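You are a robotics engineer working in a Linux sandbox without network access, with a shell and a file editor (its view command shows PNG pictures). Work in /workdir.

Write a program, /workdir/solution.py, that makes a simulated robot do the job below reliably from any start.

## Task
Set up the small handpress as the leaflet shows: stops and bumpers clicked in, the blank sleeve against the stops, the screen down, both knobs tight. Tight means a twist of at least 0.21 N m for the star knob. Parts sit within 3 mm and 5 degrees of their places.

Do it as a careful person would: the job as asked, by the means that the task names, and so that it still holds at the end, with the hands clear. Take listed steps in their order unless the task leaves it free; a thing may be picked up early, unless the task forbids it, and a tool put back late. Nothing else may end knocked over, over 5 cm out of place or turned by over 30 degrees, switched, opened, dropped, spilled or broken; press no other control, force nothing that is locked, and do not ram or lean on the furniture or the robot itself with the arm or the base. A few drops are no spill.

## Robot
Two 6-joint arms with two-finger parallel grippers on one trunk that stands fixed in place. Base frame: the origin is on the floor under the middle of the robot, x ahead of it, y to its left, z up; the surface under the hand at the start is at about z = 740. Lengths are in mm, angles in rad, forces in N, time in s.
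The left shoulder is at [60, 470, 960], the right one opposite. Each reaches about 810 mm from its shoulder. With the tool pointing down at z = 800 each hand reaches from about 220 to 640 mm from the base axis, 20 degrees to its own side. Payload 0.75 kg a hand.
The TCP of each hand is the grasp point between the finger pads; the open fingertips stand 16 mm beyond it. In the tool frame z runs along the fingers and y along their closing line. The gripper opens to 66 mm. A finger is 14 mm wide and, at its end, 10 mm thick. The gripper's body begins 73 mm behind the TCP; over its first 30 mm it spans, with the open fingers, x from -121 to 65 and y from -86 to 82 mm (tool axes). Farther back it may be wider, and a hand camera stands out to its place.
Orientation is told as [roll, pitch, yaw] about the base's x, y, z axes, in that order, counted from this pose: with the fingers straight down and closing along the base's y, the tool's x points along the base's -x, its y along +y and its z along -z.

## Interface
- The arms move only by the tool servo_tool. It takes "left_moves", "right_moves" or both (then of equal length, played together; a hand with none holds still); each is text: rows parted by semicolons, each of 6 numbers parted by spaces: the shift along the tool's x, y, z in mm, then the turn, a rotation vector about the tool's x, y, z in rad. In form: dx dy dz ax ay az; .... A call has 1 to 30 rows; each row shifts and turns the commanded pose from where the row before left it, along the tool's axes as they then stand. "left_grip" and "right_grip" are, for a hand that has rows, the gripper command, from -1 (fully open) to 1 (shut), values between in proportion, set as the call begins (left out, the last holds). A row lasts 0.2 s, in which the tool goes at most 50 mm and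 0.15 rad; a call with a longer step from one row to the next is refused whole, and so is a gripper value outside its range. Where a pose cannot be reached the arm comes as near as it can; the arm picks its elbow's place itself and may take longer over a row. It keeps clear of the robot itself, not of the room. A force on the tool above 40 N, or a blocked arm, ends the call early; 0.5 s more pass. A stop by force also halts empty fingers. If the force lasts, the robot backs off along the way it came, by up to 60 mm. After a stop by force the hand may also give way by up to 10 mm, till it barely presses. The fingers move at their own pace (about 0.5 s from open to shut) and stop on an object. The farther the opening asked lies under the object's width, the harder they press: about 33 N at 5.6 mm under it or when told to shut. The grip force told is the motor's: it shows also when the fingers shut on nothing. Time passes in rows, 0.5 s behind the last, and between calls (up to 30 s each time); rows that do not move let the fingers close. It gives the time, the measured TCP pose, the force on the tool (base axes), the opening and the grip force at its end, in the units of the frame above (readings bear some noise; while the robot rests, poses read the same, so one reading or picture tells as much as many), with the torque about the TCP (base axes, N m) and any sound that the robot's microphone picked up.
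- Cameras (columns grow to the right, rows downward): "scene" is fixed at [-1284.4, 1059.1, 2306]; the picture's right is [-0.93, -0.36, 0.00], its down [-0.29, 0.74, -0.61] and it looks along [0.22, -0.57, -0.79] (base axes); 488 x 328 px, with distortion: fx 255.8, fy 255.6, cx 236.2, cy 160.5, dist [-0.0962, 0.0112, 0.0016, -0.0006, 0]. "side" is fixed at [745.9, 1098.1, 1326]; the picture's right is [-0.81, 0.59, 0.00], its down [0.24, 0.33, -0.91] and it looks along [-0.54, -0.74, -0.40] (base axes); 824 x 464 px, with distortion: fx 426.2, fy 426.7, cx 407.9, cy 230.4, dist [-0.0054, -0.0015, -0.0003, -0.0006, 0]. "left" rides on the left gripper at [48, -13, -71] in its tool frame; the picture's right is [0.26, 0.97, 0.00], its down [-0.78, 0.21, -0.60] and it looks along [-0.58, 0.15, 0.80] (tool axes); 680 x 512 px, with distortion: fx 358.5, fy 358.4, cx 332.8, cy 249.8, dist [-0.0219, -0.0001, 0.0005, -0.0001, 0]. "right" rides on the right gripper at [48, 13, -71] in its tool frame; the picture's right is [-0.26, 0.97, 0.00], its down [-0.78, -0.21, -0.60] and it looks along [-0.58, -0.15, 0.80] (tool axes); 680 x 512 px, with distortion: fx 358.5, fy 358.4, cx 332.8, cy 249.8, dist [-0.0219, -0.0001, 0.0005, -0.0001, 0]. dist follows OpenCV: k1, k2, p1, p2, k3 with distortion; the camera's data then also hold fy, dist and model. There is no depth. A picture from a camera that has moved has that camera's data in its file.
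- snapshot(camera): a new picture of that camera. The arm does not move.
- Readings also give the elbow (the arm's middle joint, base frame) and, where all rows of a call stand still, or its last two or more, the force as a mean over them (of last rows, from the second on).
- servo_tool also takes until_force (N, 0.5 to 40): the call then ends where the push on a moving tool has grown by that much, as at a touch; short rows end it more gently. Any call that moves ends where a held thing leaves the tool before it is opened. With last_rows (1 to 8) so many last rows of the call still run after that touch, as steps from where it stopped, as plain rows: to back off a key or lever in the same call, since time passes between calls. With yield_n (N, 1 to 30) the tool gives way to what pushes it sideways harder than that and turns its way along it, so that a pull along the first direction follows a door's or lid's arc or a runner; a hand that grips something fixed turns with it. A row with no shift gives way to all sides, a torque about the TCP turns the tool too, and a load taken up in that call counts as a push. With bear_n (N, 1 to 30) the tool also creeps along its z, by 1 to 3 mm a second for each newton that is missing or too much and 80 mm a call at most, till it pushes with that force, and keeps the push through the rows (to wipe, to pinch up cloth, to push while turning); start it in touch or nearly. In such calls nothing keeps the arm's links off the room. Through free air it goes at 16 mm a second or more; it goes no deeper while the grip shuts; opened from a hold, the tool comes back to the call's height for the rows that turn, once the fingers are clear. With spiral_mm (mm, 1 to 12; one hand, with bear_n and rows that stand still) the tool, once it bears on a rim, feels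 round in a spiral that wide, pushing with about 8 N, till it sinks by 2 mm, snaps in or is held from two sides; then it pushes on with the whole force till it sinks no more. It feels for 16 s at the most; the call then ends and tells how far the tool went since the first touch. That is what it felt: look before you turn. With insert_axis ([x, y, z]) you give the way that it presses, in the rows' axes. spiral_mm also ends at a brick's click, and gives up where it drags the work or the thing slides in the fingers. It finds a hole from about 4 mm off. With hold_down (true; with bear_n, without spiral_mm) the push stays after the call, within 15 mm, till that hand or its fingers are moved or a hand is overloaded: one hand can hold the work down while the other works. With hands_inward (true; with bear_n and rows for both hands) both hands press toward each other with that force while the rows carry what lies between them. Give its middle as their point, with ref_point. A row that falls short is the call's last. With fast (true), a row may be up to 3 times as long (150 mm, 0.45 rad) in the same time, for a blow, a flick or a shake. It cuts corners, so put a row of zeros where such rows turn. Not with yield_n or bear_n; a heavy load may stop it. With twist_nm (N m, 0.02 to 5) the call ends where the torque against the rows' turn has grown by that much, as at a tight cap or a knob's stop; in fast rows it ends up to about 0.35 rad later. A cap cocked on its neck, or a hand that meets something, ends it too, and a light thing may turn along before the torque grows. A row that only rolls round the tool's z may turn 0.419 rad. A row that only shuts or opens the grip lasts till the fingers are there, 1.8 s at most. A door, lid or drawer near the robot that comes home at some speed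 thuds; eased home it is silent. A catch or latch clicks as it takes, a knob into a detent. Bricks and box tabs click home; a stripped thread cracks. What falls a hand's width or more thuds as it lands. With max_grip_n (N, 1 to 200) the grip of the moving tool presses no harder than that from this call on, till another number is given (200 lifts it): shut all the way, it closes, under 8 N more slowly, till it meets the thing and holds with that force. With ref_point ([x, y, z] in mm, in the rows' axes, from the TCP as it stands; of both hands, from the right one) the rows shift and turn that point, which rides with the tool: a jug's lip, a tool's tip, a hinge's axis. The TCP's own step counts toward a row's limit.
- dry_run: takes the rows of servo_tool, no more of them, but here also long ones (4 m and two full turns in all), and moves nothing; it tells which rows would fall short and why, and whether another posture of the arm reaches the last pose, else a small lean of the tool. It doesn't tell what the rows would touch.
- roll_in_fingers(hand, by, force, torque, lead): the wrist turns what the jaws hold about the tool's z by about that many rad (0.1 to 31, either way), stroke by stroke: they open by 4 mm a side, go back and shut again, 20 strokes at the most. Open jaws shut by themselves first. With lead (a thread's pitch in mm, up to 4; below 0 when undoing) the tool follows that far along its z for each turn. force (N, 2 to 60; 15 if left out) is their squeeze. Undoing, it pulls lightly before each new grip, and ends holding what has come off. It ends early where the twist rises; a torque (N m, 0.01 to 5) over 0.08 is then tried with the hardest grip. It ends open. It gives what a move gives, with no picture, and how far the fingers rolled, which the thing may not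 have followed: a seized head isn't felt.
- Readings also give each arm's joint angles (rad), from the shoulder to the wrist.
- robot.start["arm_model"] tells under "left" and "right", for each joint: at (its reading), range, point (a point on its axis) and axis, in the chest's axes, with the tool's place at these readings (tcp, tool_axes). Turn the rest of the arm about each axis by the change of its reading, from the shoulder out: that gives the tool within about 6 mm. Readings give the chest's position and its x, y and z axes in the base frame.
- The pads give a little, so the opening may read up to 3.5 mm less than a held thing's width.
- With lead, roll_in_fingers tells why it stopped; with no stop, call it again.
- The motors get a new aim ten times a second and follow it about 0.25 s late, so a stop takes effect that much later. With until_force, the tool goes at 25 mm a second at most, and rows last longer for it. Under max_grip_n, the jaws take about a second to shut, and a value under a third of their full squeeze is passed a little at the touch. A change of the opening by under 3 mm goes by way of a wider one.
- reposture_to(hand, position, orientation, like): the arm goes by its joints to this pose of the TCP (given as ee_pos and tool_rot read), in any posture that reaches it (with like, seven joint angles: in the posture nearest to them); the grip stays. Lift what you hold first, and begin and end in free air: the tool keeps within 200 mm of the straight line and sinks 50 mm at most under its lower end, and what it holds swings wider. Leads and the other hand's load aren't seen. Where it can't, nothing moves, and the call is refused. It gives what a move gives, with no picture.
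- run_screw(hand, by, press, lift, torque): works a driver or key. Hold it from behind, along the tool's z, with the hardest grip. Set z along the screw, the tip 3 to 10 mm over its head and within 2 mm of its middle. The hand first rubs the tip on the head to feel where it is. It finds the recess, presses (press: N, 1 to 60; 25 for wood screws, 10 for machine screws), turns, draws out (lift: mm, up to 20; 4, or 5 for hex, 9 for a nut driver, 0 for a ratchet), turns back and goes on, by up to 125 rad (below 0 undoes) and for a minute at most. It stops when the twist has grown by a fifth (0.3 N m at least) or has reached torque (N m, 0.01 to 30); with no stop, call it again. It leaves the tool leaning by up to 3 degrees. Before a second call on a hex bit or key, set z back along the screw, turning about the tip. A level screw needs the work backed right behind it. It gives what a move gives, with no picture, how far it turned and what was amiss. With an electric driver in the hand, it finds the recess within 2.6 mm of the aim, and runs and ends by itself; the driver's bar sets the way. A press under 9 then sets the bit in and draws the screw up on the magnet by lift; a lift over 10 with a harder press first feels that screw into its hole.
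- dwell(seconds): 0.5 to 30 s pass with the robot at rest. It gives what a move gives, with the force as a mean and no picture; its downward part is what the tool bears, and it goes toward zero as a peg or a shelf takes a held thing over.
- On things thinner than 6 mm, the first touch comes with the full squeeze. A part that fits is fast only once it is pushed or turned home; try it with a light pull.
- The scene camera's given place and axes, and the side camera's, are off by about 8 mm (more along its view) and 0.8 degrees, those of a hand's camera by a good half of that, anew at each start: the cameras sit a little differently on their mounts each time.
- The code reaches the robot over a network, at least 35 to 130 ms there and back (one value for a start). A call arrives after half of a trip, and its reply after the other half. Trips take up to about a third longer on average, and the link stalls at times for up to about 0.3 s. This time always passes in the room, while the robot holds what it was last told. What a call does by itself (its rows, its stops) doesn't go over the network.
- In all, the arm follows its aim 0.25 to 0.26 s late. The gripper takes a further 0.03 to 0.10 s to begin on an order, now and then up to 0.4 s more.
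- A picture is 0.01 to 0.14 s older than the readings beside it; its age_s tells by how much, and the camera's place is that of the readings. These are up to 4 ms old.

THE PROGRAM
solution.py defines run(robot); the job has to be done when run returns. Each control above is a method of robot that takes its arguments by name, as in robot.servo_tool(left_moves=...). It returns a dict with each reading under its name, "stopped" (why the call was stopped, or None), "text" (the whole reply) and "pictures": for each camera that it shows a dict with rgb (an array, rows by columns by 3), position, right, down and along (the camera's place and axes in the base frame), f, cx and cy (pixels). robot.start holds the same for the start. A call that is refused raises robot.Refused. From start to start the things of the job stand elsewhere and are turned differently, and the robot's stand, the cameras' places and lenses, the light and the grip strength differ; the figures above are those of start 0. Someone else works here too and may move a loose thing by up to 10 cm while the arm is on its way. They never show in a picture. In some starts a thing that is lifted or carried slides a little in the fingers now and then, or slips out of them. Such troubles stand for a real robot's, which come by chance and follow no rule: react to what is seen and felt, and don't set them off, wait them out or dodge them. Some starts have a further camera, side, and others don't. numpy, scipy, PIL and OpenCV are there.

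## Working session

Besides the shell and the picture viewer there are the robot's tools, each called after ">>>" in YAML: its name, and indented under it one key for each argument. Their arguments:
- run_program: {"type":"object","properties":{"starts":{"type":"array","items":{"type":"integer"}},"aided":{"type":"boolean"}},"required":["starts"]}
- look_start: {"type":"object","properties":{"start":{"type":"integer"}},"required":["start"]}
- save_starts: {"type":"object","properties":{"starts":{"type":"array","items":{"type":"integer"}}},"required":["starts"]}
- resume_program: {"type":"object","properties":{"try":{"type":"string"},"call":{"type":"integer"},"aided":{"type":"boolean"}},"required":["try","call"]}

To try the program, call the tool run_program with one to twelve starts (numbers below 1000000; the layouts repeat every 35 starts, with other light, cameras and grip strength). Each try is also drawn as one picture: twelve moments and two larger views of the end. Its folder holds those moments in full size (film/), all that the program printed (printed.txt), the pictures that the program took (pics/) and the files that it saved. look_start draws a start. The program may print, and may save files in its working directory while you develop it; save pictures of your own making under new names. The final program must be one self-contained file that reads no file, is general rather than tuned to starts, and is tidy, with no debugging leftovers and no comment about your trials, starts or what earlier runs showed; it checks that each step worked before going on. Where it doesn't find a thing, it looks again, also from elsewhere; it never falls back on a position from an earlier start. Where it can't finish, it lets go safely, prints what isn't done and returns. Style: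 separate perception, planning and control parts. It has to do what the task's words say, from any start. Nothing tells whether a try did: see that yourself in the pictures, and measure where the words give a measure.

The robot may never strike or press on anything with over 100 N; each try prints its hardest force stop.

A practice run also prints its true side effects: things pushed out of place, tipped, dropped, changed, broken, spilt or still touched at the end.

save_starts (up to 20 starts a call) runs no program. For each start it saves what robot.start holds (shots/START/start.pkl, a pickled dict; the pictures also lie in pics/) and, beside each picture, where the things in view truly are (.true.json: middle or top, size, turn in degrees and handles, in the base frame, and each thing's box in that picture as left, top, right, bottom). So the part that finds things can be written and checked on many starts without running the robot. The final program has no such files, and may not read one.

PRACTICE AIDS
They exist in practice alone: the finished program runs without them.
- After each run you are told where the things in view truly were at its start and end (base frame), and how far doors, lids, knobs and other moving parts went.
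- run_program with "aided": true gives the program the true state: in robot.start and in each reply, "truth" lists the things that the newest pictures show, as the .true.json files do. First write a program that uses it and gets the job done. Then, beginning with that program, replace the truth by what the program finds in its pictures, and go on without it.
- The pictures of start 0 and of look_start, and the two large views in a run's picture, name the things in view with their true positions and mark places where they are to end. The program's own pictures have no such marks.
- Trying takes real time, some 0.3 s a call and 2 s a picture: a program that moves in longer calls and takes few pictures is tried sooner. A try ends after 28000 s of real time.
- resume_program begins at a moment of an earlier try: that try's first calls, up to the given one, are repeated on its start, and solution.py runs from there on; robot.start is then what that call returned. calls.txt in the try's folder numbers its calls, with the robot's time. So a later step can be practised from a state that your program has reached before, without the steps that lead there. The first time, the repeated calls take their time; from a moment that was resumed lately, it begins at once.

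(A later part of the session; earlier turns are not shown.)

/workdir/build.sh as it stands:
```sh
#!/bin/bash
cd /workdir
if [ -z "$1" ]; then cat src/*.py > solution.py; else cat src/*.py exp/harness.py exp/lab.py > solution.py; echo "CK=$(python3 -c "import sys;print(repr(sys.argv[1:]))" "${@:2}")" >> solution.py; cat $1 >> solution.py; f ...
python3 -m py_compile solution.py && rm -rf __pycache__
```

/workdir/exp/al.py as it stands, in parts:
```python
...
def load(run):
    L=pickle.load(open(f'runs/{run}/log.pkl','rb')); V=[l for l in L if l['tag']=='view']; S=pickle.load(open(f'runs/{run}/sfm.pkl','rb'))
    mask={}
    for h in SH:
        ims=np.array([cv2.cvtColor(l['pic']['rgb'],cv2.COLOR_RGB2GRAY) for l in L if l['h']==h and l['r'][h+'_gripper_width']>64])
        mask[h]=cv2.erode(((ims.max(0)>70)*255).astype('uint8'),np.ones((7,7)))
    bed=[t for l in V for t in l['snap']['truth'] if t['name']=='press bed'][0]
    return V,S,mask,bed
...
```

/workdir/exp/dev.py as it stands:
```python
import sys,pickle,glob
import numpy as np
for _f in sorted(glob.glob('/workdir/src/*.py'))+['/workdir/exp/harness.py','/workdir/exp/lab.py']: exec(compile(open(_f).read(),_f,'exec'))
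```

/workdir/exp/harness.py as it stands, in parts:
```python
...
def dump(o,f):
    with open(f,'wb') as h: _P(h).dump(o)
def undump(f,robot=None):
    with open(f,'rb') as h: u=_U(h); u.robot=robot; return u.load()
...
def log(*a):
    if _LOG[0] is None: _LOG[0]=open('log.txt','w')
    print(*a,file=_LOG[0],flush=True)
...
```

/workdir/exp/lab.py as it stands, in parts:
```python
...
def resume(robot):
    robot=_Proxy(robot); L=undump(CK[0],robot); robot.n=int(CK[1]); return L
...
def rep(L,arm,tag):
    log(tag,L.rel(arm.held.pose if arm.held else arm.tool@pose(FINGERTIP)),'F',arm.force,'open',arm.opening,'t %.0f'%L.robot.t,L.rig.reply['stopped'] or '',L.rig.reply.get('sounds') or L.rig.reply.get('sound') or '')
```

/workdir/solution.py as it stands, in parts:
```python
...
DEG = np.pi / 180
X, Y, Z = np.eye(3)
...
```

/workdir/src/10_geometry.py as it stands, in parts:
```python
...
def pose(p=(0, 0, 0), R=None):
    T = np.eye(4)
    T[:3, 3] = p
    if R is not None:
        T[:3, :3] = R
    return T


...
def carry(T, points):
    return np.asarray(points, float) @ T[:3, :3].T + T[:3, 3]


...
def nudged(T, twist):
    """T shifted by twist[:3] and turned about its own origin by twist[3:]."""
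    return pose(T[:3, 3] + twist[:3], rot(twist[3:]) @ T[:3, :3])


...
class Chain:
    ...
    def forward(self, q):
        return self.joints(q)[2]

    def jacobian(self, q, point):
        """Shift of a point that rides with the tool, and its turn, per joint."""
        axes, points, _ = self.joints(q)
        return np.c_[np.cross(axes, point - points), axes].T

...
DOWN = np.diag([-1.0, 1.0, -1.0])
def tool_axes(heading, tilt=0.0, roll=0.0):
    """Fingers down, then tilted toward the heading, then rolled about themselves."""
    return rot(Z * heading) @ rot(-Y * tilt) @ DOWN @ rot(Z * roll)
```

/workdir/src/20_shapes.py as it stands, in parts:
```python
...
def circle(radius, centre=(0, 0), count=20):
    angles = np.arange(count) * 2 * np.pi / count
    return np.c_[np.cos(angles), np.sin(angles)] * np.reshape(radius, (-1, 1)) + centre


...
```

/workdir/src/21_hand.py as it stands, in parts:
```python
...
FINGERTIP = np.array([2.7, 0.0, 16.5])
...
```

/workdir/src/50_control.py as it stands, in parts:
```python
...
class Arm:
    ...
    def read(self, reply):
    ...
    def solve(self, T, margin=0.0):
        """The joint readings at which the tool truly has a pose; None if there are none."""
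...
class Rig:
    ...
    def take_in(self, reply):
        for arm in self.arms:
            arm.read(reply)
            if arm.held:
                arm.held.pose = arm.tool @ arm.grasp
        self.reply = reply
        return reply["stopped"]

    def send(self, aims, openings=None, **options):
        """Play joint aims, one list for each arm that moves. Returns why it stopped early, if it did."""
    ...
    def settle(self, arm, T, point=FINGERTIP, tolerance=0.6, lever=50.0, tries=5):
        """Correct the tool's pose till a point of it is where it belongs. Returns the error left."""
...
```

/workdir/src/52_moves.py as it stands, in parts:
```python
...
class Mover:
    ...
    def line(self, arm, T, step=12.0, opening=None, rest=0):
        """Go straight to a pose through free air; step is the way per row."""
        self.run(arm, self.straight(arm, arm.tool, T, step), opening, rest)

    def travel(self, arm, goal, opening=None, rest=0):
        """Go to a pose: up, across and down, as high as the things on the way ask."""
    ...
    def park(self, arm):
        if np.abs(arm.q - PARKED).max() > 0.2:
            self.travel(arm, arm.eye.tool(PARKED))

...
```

View /workdir/v/a.png

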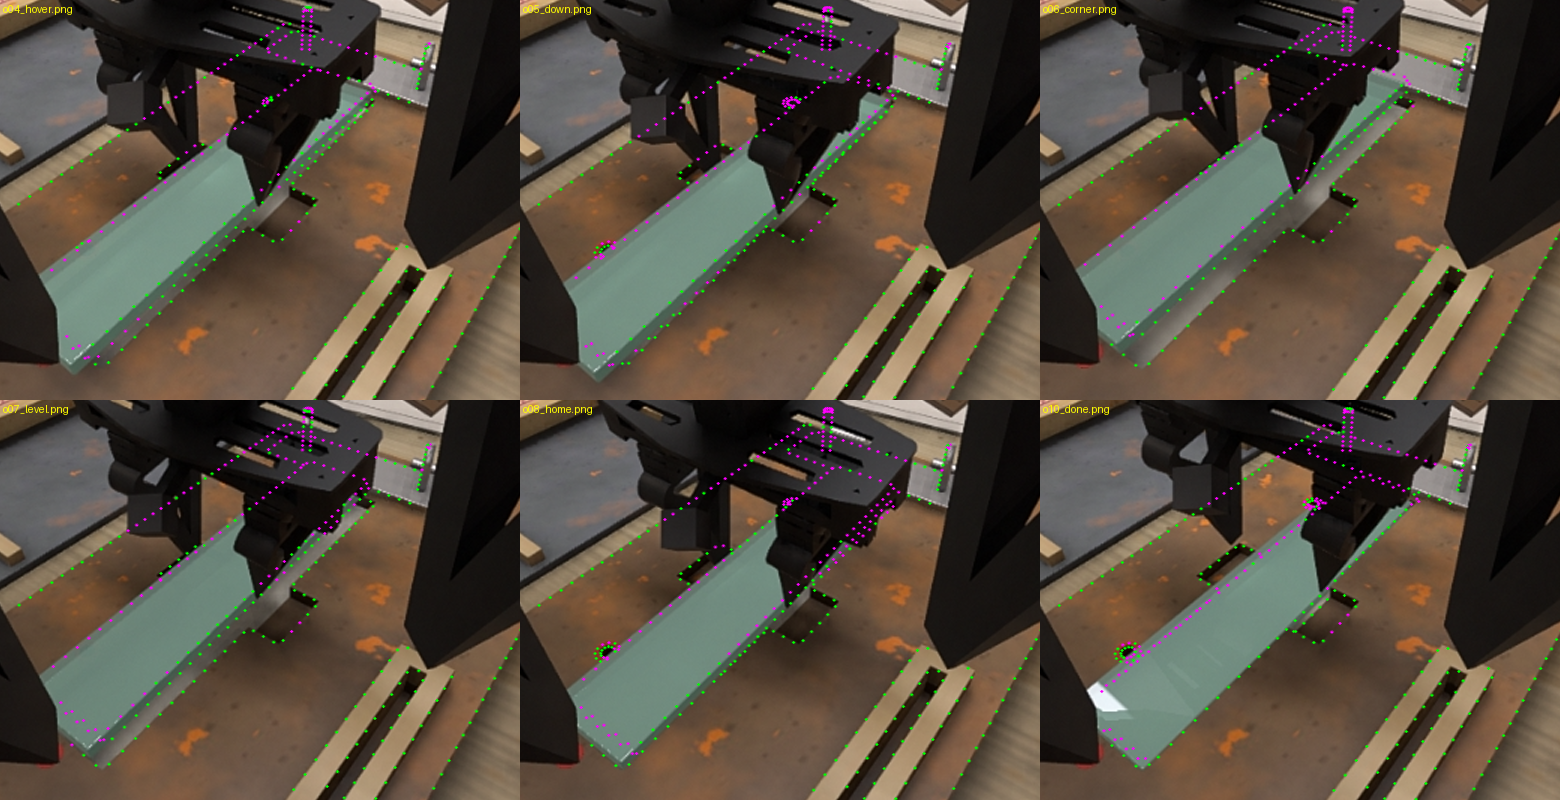

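```bash
cd /workdir; head -c 900 runs/012_start1/calls.txt; cat > exp/t5.py <<'EOF'
def run(robot):
    L=resume(robot); rig=L.rig; m=L.m; D=[]; arm=rig.left; rng=np.random.default_rng(0)
    def rec(tag): D.append((tag,arm.aim.copy(),arm.q.copy(),arm.force.copy(),arm.torque.copy(),arm.lean.copy()))
    m.park(rig.right)
    for p,tilt in (([420,0,900],10),([300,250,880],0),([600,20,900],35),([450,300,900],0),([520,-30,890],25)):
        T=pose(p,tool_axes(np.arctan2(p[1]-470,p[0]-60),tilt*DEG,rng.uniform(-1,1))); m.travel(arm,T,0); rec('travel')
        for k in range(14):
            d=rng.normal(size=6)*[6,6,6,.015,.015,.015]; m.line(arm,nudged(T,d),rest=k%2*2); rec('line%d'%(k%2))
    pickle.dump(D,open('D.pkl','wb'))
    p=carry(L.bed.pose,[-60,-40,10]); T=pose(p,tool_axes(np.arctan2(p[1]-470,p[0]-60),20*DEG))@pose(-FINGERTIP); m.travel(arm,T,0); rig.settle(arm,T); rep(L,arm,'start')
    ax=(-Z@arm.chain.forward(arm.aim)[:3,:3]).tolist()
    def call(tag,**k):
        try: r=L.robot.servo_tool(**k)
        except L.robot.Refused as e: log(tag,'REFUSED',e); return
        rig.take_in(r); rep(L,arm,tag); log([l for l in r['text'].split('\n') if not l.startswith(('right','chest','left_'))]); rec(tag)
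    z='0 0 0 0 0 0'
    call('bear',left_moves=';'.join([z]*8),bear_n=4,insert_axis=ax)
    call('rest',left_moves=';'.join([z]*3))
    call('bear2',left_moves=';'.join([z]*8),bear_n=4,insert_axis=ax)
    v=L.bed.pose[:3,0]@arm.chain.forward(arm.aim)[:3,:3]*2
    call('slide',left_moves=';'.join(['%f %f %f 0 0 0'%tuple(v)]*8),bear_n=4,insert_axis=ax)
    call('back',left_moves=';'.join(['%f %f %f 0 0 0'%tuple(-v)]*8),bear_n=4,insert_axis=ax)
    call('spiral',left_moves=';'.join([z]*3),bear_n=8,insert_axis=ax,spiral_mm=5)
    call('rest',left_moves=';'.join([z]*3))
    call('up',left_moves=';'.join(['%f %f %f 0 0 0'%tuple(-5*np.array(ax))]*6))
    call('until',left_moves=';'.join(['%f %f %f 0 0 0'%tuple(2*np.array(ax))]*25),until_force=8)
    call('rest',left_moves=';'.join([z]*3))
    call('up',left_moves=';'.join(['%f %f %f 0 0 0'%tuple(-5*np.array(ax))]*6))
    pickle.dump(D,open('D.pkl','wb'))
EOF
./build.sh exp/t5.py /workdir/runs/011_start1/b.pkl 48
```

```text
1 1.8 s servo_tool
2 1.9 s snapshot
3 2.0 s snapshot
4 4.6 s servo_tool
5 4.6 s snapshot
6 4.7 s snapshot
7 7.3 s servo_tool
8 7.3 s snapshot
9 7.4 s snapshot
10 9.2 s servo_tool
11 9.3 s snapshot
12 9.3 s snapshot
13 11.7 s servo_tool
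14 11.8 s snapshot
15 11.9 s snapshot
16 14.1 s servo_tool
17 14.1 s snapshot
18 14.2 s snapshot
19 17.8 s servo_tool
20 17.9 s snapshot
21 17.9 s snapshot
22 20.8 s servo_tool
23 20.8 s snapshot
24 21.0 s snapshot
25 24.4 s servo_tool
26 24.5 s snapshot
27 24.5 s snapshot
28 27.2 s servo_tool
29 27.2 s snapshot
30 27.2 s snapshot
31 51.7 s servo_tool
32 54.6 s servo_tool
33 55.6 s servo_tool
34 56.5 s servo_tool
35 57.5 s servo_tool
36 58.5 s servo_tool
37 59.4 s servo_tool
38 60.4 s servo_tool
39 61.4 s servo_tool
40 62.3 s servo_tool
41 63.3 s servo_tool
42 64.2 s servo_tool
43 65.4 s servo_tool
44 66.5 s servo_tool
45 68.2 s servo_tool
46 68.3 s snapsh
```

>>> resume_program:
  try: "011_start1"
  call: 48
  aided: true

```text
start 1: the program crashed; ended at 115 s after 33 calls; force stops 0; side effects: none; picture: runs/013_start1/film.png
truly, at the start (base frame, mm): press bed middle [472.0, -50.0, 761.0], turned -90.0 degrees; glass platen middle [461.0, 158.0, 762.0], turned -94.0 degrees; blank sleeve middle [475.0, -467.0, 759.0], turned -1.0 degrees; sleeve screen middle [468.0, 363.0, 768.0], turned 86.0 degrees; clamp jaw middle [540.0, -375.0, 752.0], turned 178.0 degrees; clamp jaw middle [506.0, -544.0, 744.0], turned -5.0 degrees; small squeegee middle [601.0, -357.0, 787.0], turned -91.0 degrees; register stop middle [360.0, -308.0, 754.0], turned -96.0 degrees; register stop middle [437.0, -306.0, 754.0], turned -152.0 degrees; register stop middle [412.0, -207.0, 746.0], turned 36.0 degrees; screen bumper middle [497.0, -265.0, 761.0], turned -91.0 degrees; screen bumper middle [520.0, -224.0, 747.0], turned 47.0 degrees; star knob middle [415.0, -339.0, 759.0], turned 147.0 degrees; star knob middle [391.0, -392.0, 759.0], turned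 -91.0 degrees; screen board middle [467.0, 255.0, 749.0], turned -94.0 degrees; screen hinge middle [614.0, -25.0, 775.0], turned to -0.0 degrees (shut 0.0, open 65.0)
truly, at the end (base frame, mm): press bed middle [418.0, -44.0, 761.0], turned -91.0 degrees; glass platen middle [461.0, 158.0, 762.0], turned -94.0 degrees; blank sleeve middle [475.0, -467.0, 759.0], turned -1.0 degrees; sleeve screen middle [468.0, 363.0, 768.0], turned 86.0 degrees; clamp jaw middle [540.0, -375.0, 752.0], turned 178.0 degrees; clamp jaw middle [506.0, -544.0, 744.0], turned -5.0 degrees; small squeegee middle [601.0, -357.0, 787.0], turned -91.0 degrees; register stop middle [360.0, -308.0, 754.0], turned -96.0 degrees; register stop middle [437.0, -306.0, 754.0], turned -152.0 degrees; register stop middle [412.0, -207.0, 746.0], turned 36.0 degrees; screen bumper middle [497.0, -265.0, 761.0], turned -91.0 degrees; screen bumper middle [520.0, -224.0, 747.0], turned 47.0 degrees; star knob middle [415.0, -339.0, 759.0], turned 147.0 degrees; star knob middle [391.0, -392.0, 759.0], turned -91.0 degrees; screen hinge middle [560.0, -22.0, 775.0], turned to -0.0 degrees (shut 0.0, open 65.0); leaflet middle [797.0, -33.0, 873.0], turned -87.0 degrees
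truly, parts that move: screen hinge turns from 0 (shut) to 65 (open) degrees: -0 at the start, -0 to -0 on the way, -0 at the end
Traceback (most recent call last):
  File "solution.py", line 1296, in run
    d=rng.normal(size=6)*[6,6,6,.015,.015,.015]; m.line(arm,nudged(T,d),rest=k%2*2); rec('line%d'%(k%2))
                                                 ~~~~~~^^^^^^^^^^^^^^^^^^^^^^^^^^^^
  File "solution.py", line 1108, in line
    self.run(arm, self.straight(arm, arm.tool, T, step), opening, rest)
                  ~~~~~~~~~~~~~^^^^^^^^^^^^^^^^^^^^^^^^
  File "solution.py", line 1099, in straight
    return [self.joints(arm, blend(A, B, (i + 1) / count)) for i in range(count)]
            ~~~~~~~~~~~^^^^^^^^^^^^^^^^^^^^^^^^^^^^^^^^^^^
  File "solution.py", line 1083, in joints
    raise Failure(f"a pose is out of the {arm.name} arm's reach")
<run_path>.Failure: a pose is out of the left arm's reach
```

```bash
cd /workdir; sed -i 's/\[600,20,900\],35/[560,40,890],35/; s/\[520,-30,890\],25/[490,-20,890],25/' exp/t5.py; ./build.sh exp/t5.py /workdir/runs/011_start1/b.pkl 48
```

```text
(no output)
```

>>> resume_program:
  try: "011_start1"
  call: 48
  aided: true

```text
start 1: the program ran to its end; ended at 209 s after 93 calls; force stops 0; side effects: none; picture: runs/014_start1/film.png
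truly, at the start (base frame, mm): press bed middle [472.0, -50.0, 761.0], turned -90.0 degrees; glass platen middle [461.0, 158.0, 762.0], turned -94.0 degrees; blank sleeve middle [475.0, -467.0, 759.0], turned -1.0 degrees; sleeve screen middle [468.0, 363.0, 768.0], turned 86.0 degrees; clamp jaw middle [540.0, -375.0, 752.0], turned 178.0 degrees; clamp jaw middle [506.0, -544.0, 744.0], turned -5.0 degrees; small squeegee middle [601.0, -357.0, 787.0], turned -91.0 degrees; register stop middle [360.0, -308.0, 754.0], turned -96.0 degrees; register stop middle [437.0, -306.0, 754.0], turned -152.0 degrees; register stop middle [412.0, -207.0, 746.0], turned 36.0 degrees; screen bumper middle [497.0, -265.0, 761.0], turned -91.0 degrees; screen bumper middle [520.0, -224.0, 747.0], turned 47.0 degrees; star knob middle [415.0, -339.0, 759.0], turned 147.0 degrees; star knob middle [391.0, -392.0, 759.0], turned -91.0 degrees; screen board middle [467.0, 255.0, 749.0], turned -94.0 degrees; screen hinge middle [614.0, -25.0, 775.0], turned to -0.0 degrees (shut 0.0, open 65.0)
truly, at the end (base frame, mm): press bed middle [418.0, -44.0, 761.0], turned -91.0 degrees; glass platen middle [461.0, 158.0, 762.0], turned -94.0 degrees; blank sleeve middle [475.0, -467.0, 759.0], turned -1.0 degrees; sleeve screen middle [468.0, 363.0, 768.0], turned 86.0 degrees; clamp jaw middle [540.0, -375.0, 752.0], turned 178.0 degrees; clamp jaw middle [506.0, -544.0, 744.0], turned -5.0 degrees; small squeegee middle [601.0, -357.0, 787.0], turned -91.0 degrees; register stop middle [360.0, -308.0, 754.0], turned -96.0 degrees; register stop middle [437.0, -306.0, 754.0], turned -152.0 degrees; register stop middle [412.0, -207.0, 746.0], turned 36.0 degrees; screen bumper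 middle [497.0, -265.0, 761.0], turned -91.0 degrees; screen bumper middle [520.0, -224.0, 747.0], turned 47.0 degrees; star knob middle [415.0, -339.0, 759.0], turned 147.0 degrees; star knob middle [391.0, -392.0, 759.0], turned -91.0 degrees; screen hinge middle [560.0, -22.0, 775.0], turned to -0.0 degrees (shut 0.0, open 65.0); fittings board middle [476.0, -370.0, 754.0], turned -91.0 degrees
truly, parts that move: screen hinge turns from 0 (shut) to 65 (open) degrees: -0 at the start, -0 to -0 on the way, -0 at the end
```

```bash
cd /workdir; cat runs/014_start1/log.txt; cat > exp/fr.py <<'EOF'
exec(open('/workdir/exp/dev.py').read())
import matplotlib
EOF
cat > exp/fr.py <<'EOF'
exec(open('/workdir/exp/dev.py').read())
L=undump('/workdir/runs/011_start1/b.pkl'); arm=L.rig.left; D=pickle.load(open('/workdir/runs/014_start1/D.pkl','rb'))
def tau(q,F,M): 
    J=arm.chain.jacobian(q,arm.chain.forward(q)[:3,3]); return J.T@np.r_[F/1000,M]
A=np.array([(d[1]-d[2])*1e3 for d in D]); Tq=np.array([tau(*d[2:5]) for d in D]); Q=np.array([d[2] for d in D]); le=np.array([d[5] for d in D])
n=75
for j in range(6):
    M=np.c_[Tq[:n,j],np.ones(n)]; c,*_=np.linalg.lstsq(M,A[:n,j],rcond=None); print(j,'lag=%.1f*tau+%.1f'%tuple(c),'res %.2f'%np.std(M@c-A[:n,j]),'lagstd %.1f'%A[:n,j].std(), 'per pose',[round(float(np.mean((A[:n,j]-c[0]*Tq[:n,j])[k*15:k*15+15])),1) for k in range(5)],'res in pose %.2f'%np.mean([np.std((A[:n,j]-c[0]*Tq[:n,j])[k*15:k*15+15]) for k in range(5)]))
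dq=np.r_[np.zeros((1,6)),np.diff(Q,axis=0)*1e3]
for i in list(range(15))+list(range(30,45)): print(D[i][0],' | '.join('%6.1f %5.1f %5.2f'%(dq[i,j],A[i,j],Tq[i,j]) for j in range(6)))
for i in range(75,len(D)): print(D[i][0],dq[i],Tq[i])
EOF
python3 exp/fr.py
```

```text
start [-60.36 -39.5    8.5   80.94 139.04 -14.19] F [ 3.  -5.2 -0.5] open 0.2 t 173  
bear [-57.8  -43.81   0.92  80.31 137.84 -15.15] F [ 0.15 -0.45  1.93] open 0.2 t 175  
['t: 175.0', "left joints allow a turn about the tool's z of: [2.967, -2.967]"]
rest [-57.71 -43.89   0.82  80.3  137.83 -15.16] F [-1.11  1.85  6.96] open 0.2 t 176  
['t: 176.2', "left joints allow a turn about the tool's z of: [2.967, -2.967]"]
bear2 [-57.71 -43.97   0.82  80.3  137.82 -15.16] F [-1.52  2.48  6.39] open 0.2 t 178  
['t: 178.3', "left joints allow a turn about the tool's z of: [2.967, -2.967]"]
slide [-50.51 -46.82   0.91  81.21 137.68 -15.49] F [-4.   4.5  5.4] open 0.2 t 180  
['t: 180.5', "left joints allow a turn about the tool's z of: [2.967, -2.967]"]
back [-51.43 -43.99   0.95  79.53 137.74 -15.5 ] F [ 3.4 -7.8  6. ] open 0.2 t 183  
['t: 182.7', "left joints allow a turn about the tool's z of: [2.967, -2.967]"]
spiral [-50.8  -44.63   1.01  78.46 137.38 -15.63] F [ 0.41 -0.49  9.46] open 0.2 t 200  
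['t: 199.6', "left joints allow a turn about the tool's z of: [2.967, -2.967]", 'the left tool went since the first touch: [0.4, -0.6, 0.0]']
rest [-51.   -44.63   0.91  78.46 137.38 -15.64] F [ 5.42 -6.9   8.53] open 0.2 t 201  
['t: 200.8', "left joints allow a turn about the tool's z of: [2.967, -2.967]"]
up [-66.21 -36.86   1.16  81.09 139.57 -13.55] F [ 2.7 -5.5 -3. ] open 0.2 t 203  
['t: 202.6', "left joints allow a turn about the tool's z of: [2.967, -2.967]"]
until [-63.58 -42.84   0.88  80.12 137.98 -15.2 ] F [-1.2  1.  -0.1] open 0.2 t 206 stopped in row 15 (left hand): the force on the tool changed by as much as was asked; the commanded pose now lies on the row's line, as far along as the tool got 
['t: 206.1', "left joints allow a turn about the tool's z of: [2.967, -2.967]", "stopped in row 15 (left hand): the force on the tool changed by as much as was asked; the commanded pose now lies on the row's line, as far along as the tool got"]
rest [-63.24 -42.62   0.98  80.25 137.84 -15.02] F [-0.79  1.99 -0.06] open 0.2 t 207  
['t: 207.2', "left joints allow a turn about the tool's z of: [2.967, -2.967]"]
up [-65.3  -39.11  17.87  80.68 138.59 -14.28] F [ 2.7 -4.5 -2.9] open 0.2 t 209  
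['t: 209.0', "left joints allow a turn about the tool's z of: [2.967, -2.967]"]
0 lag=-0.3*tau+-0.7 res 3.34 lagstd 3.3 per pose [-0.4, -1.9, 0.1, -0.3, -0.9] res in pose 3.23
1 lag=2.5*tau+-9.9 res 16.50 lagstd 16.5 per pose [-15.2, 0.4, -12.4, -5.0, -17.4] res in pose 14.91
2 lag=-4.2*tau+3.2 res 8.68 lagstd 10.5 per pose [0.9, 1.7, 4.3, 0.0, 9.0] res in pose 7.81
3 lag=-24.6*tau+-1.4 res 5.84 lagstd 6.1 per pose [4.3, -0.2, -2.4, -8.6, -0.3] res in pose 3.80
4 lag=0.8*tau+-1.6 res 7.26 lagstd 7.3 per pose [-2.6, 2.9, -5.8, 3.7, -6.0] res in pose 5.87
5 lag=37.7*tau+0.9 res 5.42 lagstd 5.5 per pose [0.1, -0.8, 0.0, 2.9, 2.4] res in pose 5.15
travel    0.0  -4.2  0.17 |    0.0  12.3  0.35 |    0.0 -15.7  1.59 |    0.0   1.9  0.17 |    0.0   3.8  1.37 |    0.0  -2.7  0.03
line0  -11.5  -1.5  0.19 |   -7.6 -25.8 -0.47 |   28.4   6.7 -2.24 |   11.1   7.9 -0.03 |   -7.9  -6.9 -1.93 |    9.2   5.2 -0.06
line1   -2.3  -2.1  0.06 |   39.8   6.7  0.76 |  -80.3  -3.1  1.83 |   16.7   2.6  0.02 |   14.2  -1.5  1.45 |  -57.1  -2.7 -0.00
line0   11.7   4.9  0.03 |   -4.8 -27.0 -0.44 |   20.9   8.1 -2.25 |  -18.4  -1.6  0.01 |   -9.7  -3.1 -2.03 |   57.7   5.7  0.00
line1  -14.9  -1.1  0.06 |   -5.5 -28.7  1.23 |  -42.4   1.9  0.34 |    9.0   8.8 -0.01 |   44.6   1.0 -0.36 |  -15.0   0.2  0.01
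line0   11.8   0.8 -0.34 |   -2.4 -25.5 -0.05 |   38.1  18.6 -1.54 |    1.6   9.4 -0.18 |  -33.4 -11.8 -1.47 |  -11.7  -5.7 -0.03
line1   -0.1   1.3  0.14 |  -16.3 -25.0 -0.32 |   16.8   4.5 -2.00 |   -8.5   4.4  0.07 |   13.3   3.9 -1.87 |    7.9  -1.6 -0.01
line0  -14.7  -1.0  0.17 |  -20.6 -36.5 -0.76 |   17.0  26.0 -2.28 |   29.8   8.6  0.00 |   -3.7 -14.6 -1.93 |    4.2   4.9 -0.03
line1   -1.0   5.3 -0.06 |   55.6  11.0  1.00 |  -75.6 -14.2  1.82 |  -17.2  -1.5  0.09 |   55.7   6.4  1.42 |   14.5   3.6  0.03
line0   -3.2  -0.9  0.39 |  -17.7 -22.0 -0.05 |   53.2  -1.1 -1.42 |    9.4   2.5  0.10 |  -72.3   1.1 -1.38 |  -58.1  -0.1 -0.00
line1    8.1   3.1 -0.00 |  -39.4 -33.1 -0.81 |   36.1  22.2 -2.30 |  -15.4   1.4 -0.03 |  -16.3 -15.7 -1.83 |   25.4   5.1 -0.02
line0   15.3  -1.6  0.18 |  -46.9 -23.1  0.30 |  110.6   5.3 -1.69 |  -17.6   3.1  0.05 |  -42.6  -5.4 -1.65 |   48.2   0.6  0.01
line1  -19.7  -4.6 -0.12 |   85.8   8.7  0.32 | -126.9  -7.1  0.96 |   20.4   8.0 -0.05 |   49.3   0.0  0.88 |  -32.3  -5.0  0.03
line0    0.4   0.5 -0.12 |  -72.6 -23.1  0.13 |  123.3   1.9 -1.67 |   18.5   2.2 -0.02 |  -64.4   1.8 -1.61 |  -17.6  -1.0  0.03
line1   -0.1  -5.2  0.09 |   73.4   7.2  0.55 | -156.6  -1.8  1.61 |  -27.9   0.9  0.08 |   76.3  -5.7  1.34 |  -15.4  -4.6  0.01
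travel    8.1   3.4  0.48 |  687.5  10.3  0.44 | -1034.2 -14.7  1.21 |  -40.2  -2.9  0.10 | -256.2  -1.4  0.85 | 1548.9   5.4 -0.01
line0   -9.2  -2.7  0.02 |   -1.8 -23.1  0.32 |   10.9  -1.2 -1.84 |   12.8   5.6 -0.09 |   -1.5   0.5 -1.46 |  -37.7  -7.7 -0.06
line1   22.2   3.1 -0.01 |   46.8   7.0  0.32 | -104.3  -5.3  1.46 |  -36.5  -7.7  0.08 |   22.9   0.6  1.01 |   68.2   9.5  0.04
line0  -15.8   1.0 -0.23 |  -24.7 -29.9  0.05 |   44.3  13.8 -1.64 |   45.7  -2.2 -0.12 |   14.4  -2.7 -1.28 |  -31.3   0.6 -0.06
line1   29.1  -0.3 -0.08 |   16.0   2.5 -0.02 |  -22.3   7.2  1.23 |  -52.3  -6.7  0.05 |   -3.8 -14.8  1.05 |   37.1   2.6  0.03
line0  -33.5  -0.8  0.69 |   21.9   3.7 -0.02 |  -51.9   9.6  1.35 |   53.4   3.3  0.15 |   21.9 -13.7  1.05 |  -61.2  -3.0  0.01
line1   31.6   0.1  0.00 |  -40.1 -28.2  0.23 |   69.3  16.4 -1.50 |  -61.6  -5.3  0.02 |  -25.3 -11.3 -1.24 |   67.7   3.9  0.02
line0  -18.2  -3.4  0.03 |  -25.1 -27.6  0.03 |   23.8  13.1 -1.70 |   60.7   9.8 -0.03 |   21.7  -1.8 -1.40 |  -50.1 -11.1 -0.03
line1  -10.2  -2.0 -0.19 |    8.2   6.2 -0.03 |   -1.1   3.9  0.84 |   -7.0 -11.5  0.01 |  -40.2 -13.2  0.74 |  -23.1   2.7  0.06
line0  -20.8  -3.9 -0.28 |   70.4   9.9 -0.01 |  -76.7  -5.3  1.27 |   31.9   1.6 -0.09 |   18.1  -4.2  0.98 |  -18.1  -6.7 -0.00
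line1    2.3   4.1  0.02 |  -65.3 -28.4  0.41 |   98.1  17.5 -1.41 |  -20.5 -12.9  0.08 |  -49.7 -15.5 -1.13 |    5.0   5.4  0.07
line0   17.7   0.7 -0.00 |  -74.6 -27.9  0.89 |  106.9  15.2 -1.16 |   10.1  -0.1  0.01 |  -44.5 -12.2 -1.04 |  -10.3  -2.4  0.01
line1   46.3   0.3 -0.01 |  112.8   8.8  0.41 | -164.1 -12.5  1.55 | -109.9  -4.2  0.11 |   88.2   3.8  1.03 |  141.0   1.8  0.06
line0  -66.5   0.9  0.14 |  -63.4 -31.9  0.70 |   83.5  15.0 -1.23 |  135.2  -2.3  0.01 |   -6.7  -1.1 -1.21 | -142.0   3.2 -0.03
line1   42.1   0.7 -0.02 |   -8.6 -27.0  0.27 |   29.6   4.9 -1.46 | -115.7  -8.4  0.05 |  -48.7  -2.4 -1.04 |  110.5   2.6  0.07
bear [ 210.22   -0.97  375.94   16.72 -336.2   106.47] [ 0.07 -1.16 -0.69  0.02 -0.1  -0.01]
rest [-0.08  0.48 -0.52  0.03 -0.19 -0.09] [ 0.1  -3.84 -1.63 -0.01  0.03 -0.02]
bear2 [ 0.08  0.27 -0.52 -0.02  0.19  0.07] [ 0.12 -3.62 -1.47 -0.   -0.06  0.  ]
slide [-11.97  27.33 -56.12  18.48  32.21 -33.31] [ 0.9  -2.47 -0.25  0.18  0.6  -0.01]
back [  2.54 -20.84  45.23 -15.19 -36.62  29.9 ] [ 0.4  -5.22 -4.64  0.11 -1.99  0.06]
spiral [  2.26  -5.61  15.26 -11.9  -23.25  18.89] [-0.08 -6.11 -3.57 -0.03 -0.89  0.03]
rest [ 0.3  -0.25  0.86 -0.15 -0.61  0.39] [-0.98 -6.89 -5.65 -0.25 -2.25  0.04]
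up [ 15.36 -17.08  16.08   0.85  61.08  -0.76] [ 0.08  0.71 -0.94 -0.02 -1.03 -0.01]
until [ -0.26   1.5    8.25   3.43 -46.76  -1.04] [ 0.39  0.22  0.38  0.06  0.18 -0.01]
rest [ 0.06 -0.22  0.07 -2.91  0.28 -0.52] [-0.12  0.32  0.58 -0.02  0.31 -0.01]
up [  0.74 -32.8   -0.83  -0.83  50.66   0.23] [-0.2   0.88 -0.65 -0.05 -0.86 -0.  ]
```

```bash
cd /workdir; cat exp/stiff.py; cat exp/t1.py; ls runs/007_start1 runs/009_start4 runs/010_start8
```

```text
exec(open('/workdir/exp/dev.py').read())
for run in ['006_start1','006_start12','006_start21']:
  L=pickle.load(open(f'runs/{run}/log.pkl','rb')); st=pickle.load(open('shots/%s/start.pkl'%run.split('start')[1],'rb'))
  for h in HANDS:
    ch=Chain(st['arm_model'][h],np.array(st['chest position'])); E=[];Tq=[];Q=[]
    for l in L:
        if l['h']!=h or l['tag']!='view': continue
        r=l['r']; q=np.array(r[h+'_joint angles'])[ch.JOINTS]; qc=ch.solve(pose(*l['cmd']))
        J=ch.jacobian(q,ch.forward(q)[:3,3]); J[:3]/=1000
        E.append(qc-q);Tq.append(J.T@np.r_[r[h+'_wrist_force'],r[h+'_ft_torque']]);Q.append(q)
    E=np.array(E);Tq=np.array(Tq)
    print(run,h)
    for j in range(6):
        k,c=np.polyfit(E[:,j],Tq[:,j],1); print('  j',j,'k %.1f c %.2f  resid %.3f'%(k,c,np.std(Tq[:,j]-k*E[:,j]-c)),'e',np.round(np.sort(E[:,j])*1000).astype(int))
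def run(robot):
    robot=_Proxy(robot); rig,bed=undump(CK[0],robot)
    arm=rig.right; rng=np.random.default_rng(1); arm.sag=np.array([0, -9, 4, 0, -7, 0]) * 1e-3
    def at(p,tilt):
        p=carry(bed,p); hd=np.arctan2(*(p-arm.chain.shoulder)[1::-1]); return pose(p,tool_axes(hd,tilt*DEG))@pose(-FINGERTIP)
    def goto(T,tol=.6,**k):
        q=arm.solve(T)
        if q is None: log('unreach'); return
        rig.follow({arm:rig.sweep(arm,q)},rest=1,**k); E=[]
        for i in range(6):
            st,e=arm.trim(T,FINGERTIP,40); E.append(e)
            if i==0: log('  dq0',np.round((q-arm.q)*1000,1),'lean',arm.lean.astype(int),'sag',np.round(arm.sag*1000))
            if e<tol or not st.any(): break
            q0=arm.q; l0=arm.lean; rig.settle(arm,T,tolerance=tol,lever=40,tries=1); log('     want',np.round(st*1000,1),'got',np.round((arm.q-q0)*1000,1),'rev',(st*l0<0).astype(int))
        log('err',np.round(E,1))
    for k in range(8):
        p=np.array([rng.uniform(-150,0),rng.uniform(-40,40),70]); ti=rng.uniform(20,35)
        goto(at(p,ti)); goto(at(p-[0,0,30],ti))
    sg=np.sign(bed[0,0]); p=np.array([-10-8*sg,-4,40.]); goto(at(p,22),openings={arm:0}); p[2]=-2; goto(at(p,22),1.5); q0=arm.q; a0=arm.aim
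    for dx in range(10,150,10):
        q=arm.solve(at(p-[dx*sg,0,0],22)); s=rig.send({arm:[a0+q-q0]*2}); h=carry(inverse(bed)@arm.tool,FINGERTIP); log('pull',dx,h,arm.force,s)
        if s or (p[0]-h[0])*sg>80: break
    T=shifted(arm.tool,[3,0,0]); goto(T,3);  T=shifted(arm.tool,[0,0,80]); goto(T,3,openings={arm:66}); rig.look(arm)
runs/007_start1:
pics

runs/009_start4:
D.pkl
calls.txt
film
film.png
pics
printed.txt
solution.py

runs/010_start8:
calls.txt
film
film.png
log.txt
pics
printed.txt
solution.py
```

```bash
cd /workdir; cat > exp/t6.py <<'EOF'
def run(robot):
    L=resume(robot); rig=L.rig; m=L.m; D=[]; arm=rig.left; rng=np.random.default_rng(0)
    def rec(tag): D.append((tag,arm.aim.copy(),arm.q.copy(),arm.force.copy(),arm.torque.copy()))
    m.park(rig.right); T=pose([480,60,900],tool_axes(-.75,20*DEG)); m.travel(arm,T,0); rec('travel')
    sg=np.array([1,1,-1,1,1,1.]); st=np.array([1,3,3,1.5,2,1])*1e-3*sg
    for d,n in ((1,20),(-1,30),(1,25)):
        for k in range(n): rig.send({arm:[arm.aim+d*st]}); rec('step')
    for rows in (28,14,7,3,1):
        for d in (-1,1):
            a=arm.aim; rig.send({arm:list(np.linspace(a,a+d*st*30,rows+1)[1:])}); rec('ramp%d'%rows)
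            if rows in(14,3): rig.send({arm:[arm.aim]*5}); rec('wait')
    mid=arm.aim-st*15; amp=np.array([7,28,22,11,13,9])*1e-3
    for k in range(8):
        c=mid+rng.normal(size=6)*.015; n=(8,14)[k%2]
        rig.send({arm:[c+amp*(-1)**i*(1-i/n)*(1+.4*(k>3)) for i in range(n+1)]}); rec('dither%d'%n)
    for k in range(2):
        Tt=arm.chain.forward(mid+rng.normal(size=6)*.03); t0=L.robot.t; qq=arm.chain.solve(Tt)
        r=L.robot.reposture_to(hand='left',position=Tt[:3,3].tolist(),orientation=Rotation.from_matrix(Tt[:3,:3]@DOWN).as_euler('xyz').tolist(),like=np.insert(arm.q,2,0).tolist()); rig.take_in(r); arm.aim=qq; rec('repost'); log(L.robot.t-t0,[l for l in r['text'].split('\n') if not l.startswith(('right','chest','left_'))])
    r=L.robot.dry_run(left_moves='0 0 900 0 0 0'); log(r['text']); r=L.robot.dry_run(left_moves='0 0 1 0 0 0'); log(r['text'])
    pickle.dump(D,open('D.pkl','wb'))
EOF
./build.sh exp/t6.py /workdir/runs/011_start1/b.pkl 48
```

```text
(no output)
```

>>> resume_program:
  try: "011_start1"
  call: 48

```text
start 1: the program ran to its end; ended at 199 s after 103 calls; force stops 0; side effects: none; picture: runs/015_start1/film.png
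truly, at the start (base frame, mm): press bed middle [472.0, -50.0, 761.0], turned -90.0 degrees; glass platen middle [461.0, 158.0, 762.0], turned -94.0 degrees; blank sleeve middle [475.0, -467.0, 759.0], turned -1.0 degrees; sleeve screen middle [468.0, 363.0, 768.0], turned 86.0 degrees; clamp jaw middle [540.0, -375.0, 752.0], turned 178.0 degrees; clamp jaw middle [506.0, -544.0, 744.0], turned -5.0 degrees; small squeegee middle [601.0, -357.0, 787.0], turned -91.0 degrees; register stop middle [360.0, -308.0, 754.0], turned -96.0 degrees; register stop middle [437.0, -306.0, 754.0], turned -152.0 degrees; register stop middle [412.0, -207.0, 746.0], turned 36.0 degrees; screen bumper middle [497.0, -265.0, 761.0], turned -91.0 degrees; screen bumper middle [520.0, -224.0, 747.0], turned 47.0 degrees; star knob middle [415.0, -339.0, 759.0], turned 147.0 degrees; star knob middle [391.0, -392.0, 759.0], turned -91.0 degrees; screen board middle [467.0, 255.0, 749.0], turned -94.0 degrees; screen hinge middle [614.0, -25.0, 775.0], turned to -0.0 degrees (shut 0.0, open 65.0)
truly, at the end (base frame, mm): press bed middle [418.0, -44.0, 761.0], turned -91.0 degrees; glass platen middle [461.0, 158.0, 762.0], turned -94.0 degrees; blank sleeve middle [475.0, -467.0, 759.0], turned -1.0 degrees; sleeve screen middle [468.0, 363.0, 768.0], turned 86.0 degrees; clamp jaw middle [540.0, -375.0, 752.0], turned 178.0 degrees; clamp jaw middle [506.0, -544.0, 744.0], turned -5.0 degrees; small squeegee middle [601.0, -357.0, 787.0], turned -91.0 degrees; register stop middle [360.0, -308.0, 754.0], turned -96.0 degrees; register stop middle [437.0, -306.0, 754.0], turned -152.0 degrees; register stop middle [412.0, -207.0, 746.0], turned 36.0 degrees; screen bumper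 middle [497.0, -265.0, 761.0], turned -91.0 degrees; screen bumper middle [520.0, -224.0, 747.0], turned 47.0 degrees; star knob middle [415.0, -339.0, 759.0], turned 147.0 degrees; star knob middle [391.0, -392.0, 759.0], turned -91.0 degrees; screen hinge middle [560.0, -22.0, 775.0], turned to -0.0 degrees (shut 0.0, open 65.0); screen board middle [467.0, 255.0, 749.0], turned -94.0 degrees
truly, parts that move: screen hinge turns from 0 (shut) to 65 (open) degrees: -0 at the start, -0 to -0 on the way, -0 at the end
```

```bash
cd /workdir; cat runs/015_start1/log.txt; cat > exp/fr.py <<'EOF'
import pickle,numpy as np,cv2,sys
np.set_printoptions(precision=1,suppress=True,linewidth=200)
D=pickle.load(open('/workdir/runs/015_start1/D.pkl','rb'))
A=np.array([d[1] for d in D])*1e3;Q=np.array([d[2] for d in D])*1e3
im=np.full((900,1200,3),255,np.uint8)
for j in range(6):
    lag=(A-Q)[:76,j]; ox,oy=(j%2)*600,(j//2)*300
    for v in range(-40,41,10): cv2.line(im,(ox,oy+150-int(v*3.5)),(ox+590,oy+150-int(v*3.5)),(200,200,200) if v else (0,0,0))
    P=np.c_[ox+20+np.arange(76)*7.4,oy+150-lag*3.5].astype(np.int32); cv2.polylines(im,[P],False,(255,0,0),1); [cv2.circle(im,tuple(map(int,p)),2,(0,0,255),-1) for p in P]; cv2.putText(im,str(j),(ox+5,oy+25),0,.8,(0,0,0))
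cv2.imwrite('/workdir/v/a.png',im)
for i in range(76,len(D)): print(D[i][0],A[i]-Q[i])
EOF
python3 exp/fr.py
```

```text
0.8000000000000114 ['t: 197.8']
0.8999999999999773 ['t: 198.7']
left hand would fall short: row 1 (row 1: joint 2 at its end (1 is at the shoulder); short by 722.0 mm and 0.0 rad; no clear posture reaches the last pose from here)
every row is in reach
ramp28 [ -6.  -26.8  16.2   2.6 -14.6  -3. ]
ramp28 [ 0.9  8.9 -6.6  1.7  1.1  0.1]
ramp14 [ -5.4 -21.9   3.6  -4.7  -4.2  -4.2]
wait [ -5.2 -21.2   3.5  -4.7  -4.7  -4. ]
ramp14 [  0.9  14.1 -16.8   6.1   8.8  -0.8]
wait [ -0.4  10.9 -10.1   6.5   4.   -2.2]
ramp7 [ -4.  -26.2  16.2  -1.1 -15.8  -6.3]
ramp7 [ 2.3 11.  -8.3  3.6  1.7  0.3]
ramp3 [ -5.1 -19.3   4.4  -2.7 -10.7  -6.7]
wait [ -5.3 -18.2   3.7  -1.2 -11.2  -5.9]
ramp3 [ -0.9  13.1 -10.8   8.7   0.5  -3.6]
wait [-1.  12.6 -9.4  8.7  0.6 -3.8]
ramp1 [  0.8 -18.5   3.    0.4  -6.8  -4.2]
ramp1 [ -0.2  16.5 -23.8   4.3  10.2   4. ]
dither8 [-4.3 -7.1 -8.2  2.4  5.7 -3.9]
dither14 [ -1.9 -10.1  -8.7   2.3   6.1   2.3]
dither8 [-3.7 -8.1  1.3  2.6 -5.3 -0.9]
dither14 [-4.1 -3.8  5.6  3.5 -5.8 -3.3]
dither8 [-3.7  1.5  6.7  8.4 -6.  -8.4]
dither14 [-1.  -6.6  2.   3.4 -0.9  2.5]
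dither8 [-2.1 -9.6 10.   5.  -9.3 -5.3]
dither14 [  0.4  -8.6   8.7   2.4 -10.8  -2. ]
repost [ 0.3 -6.  -0.8 -5.1 -5.8 -2.5]
repost [  5.  -33.4  -5.5   7.9  -0.3  -4.6]
```

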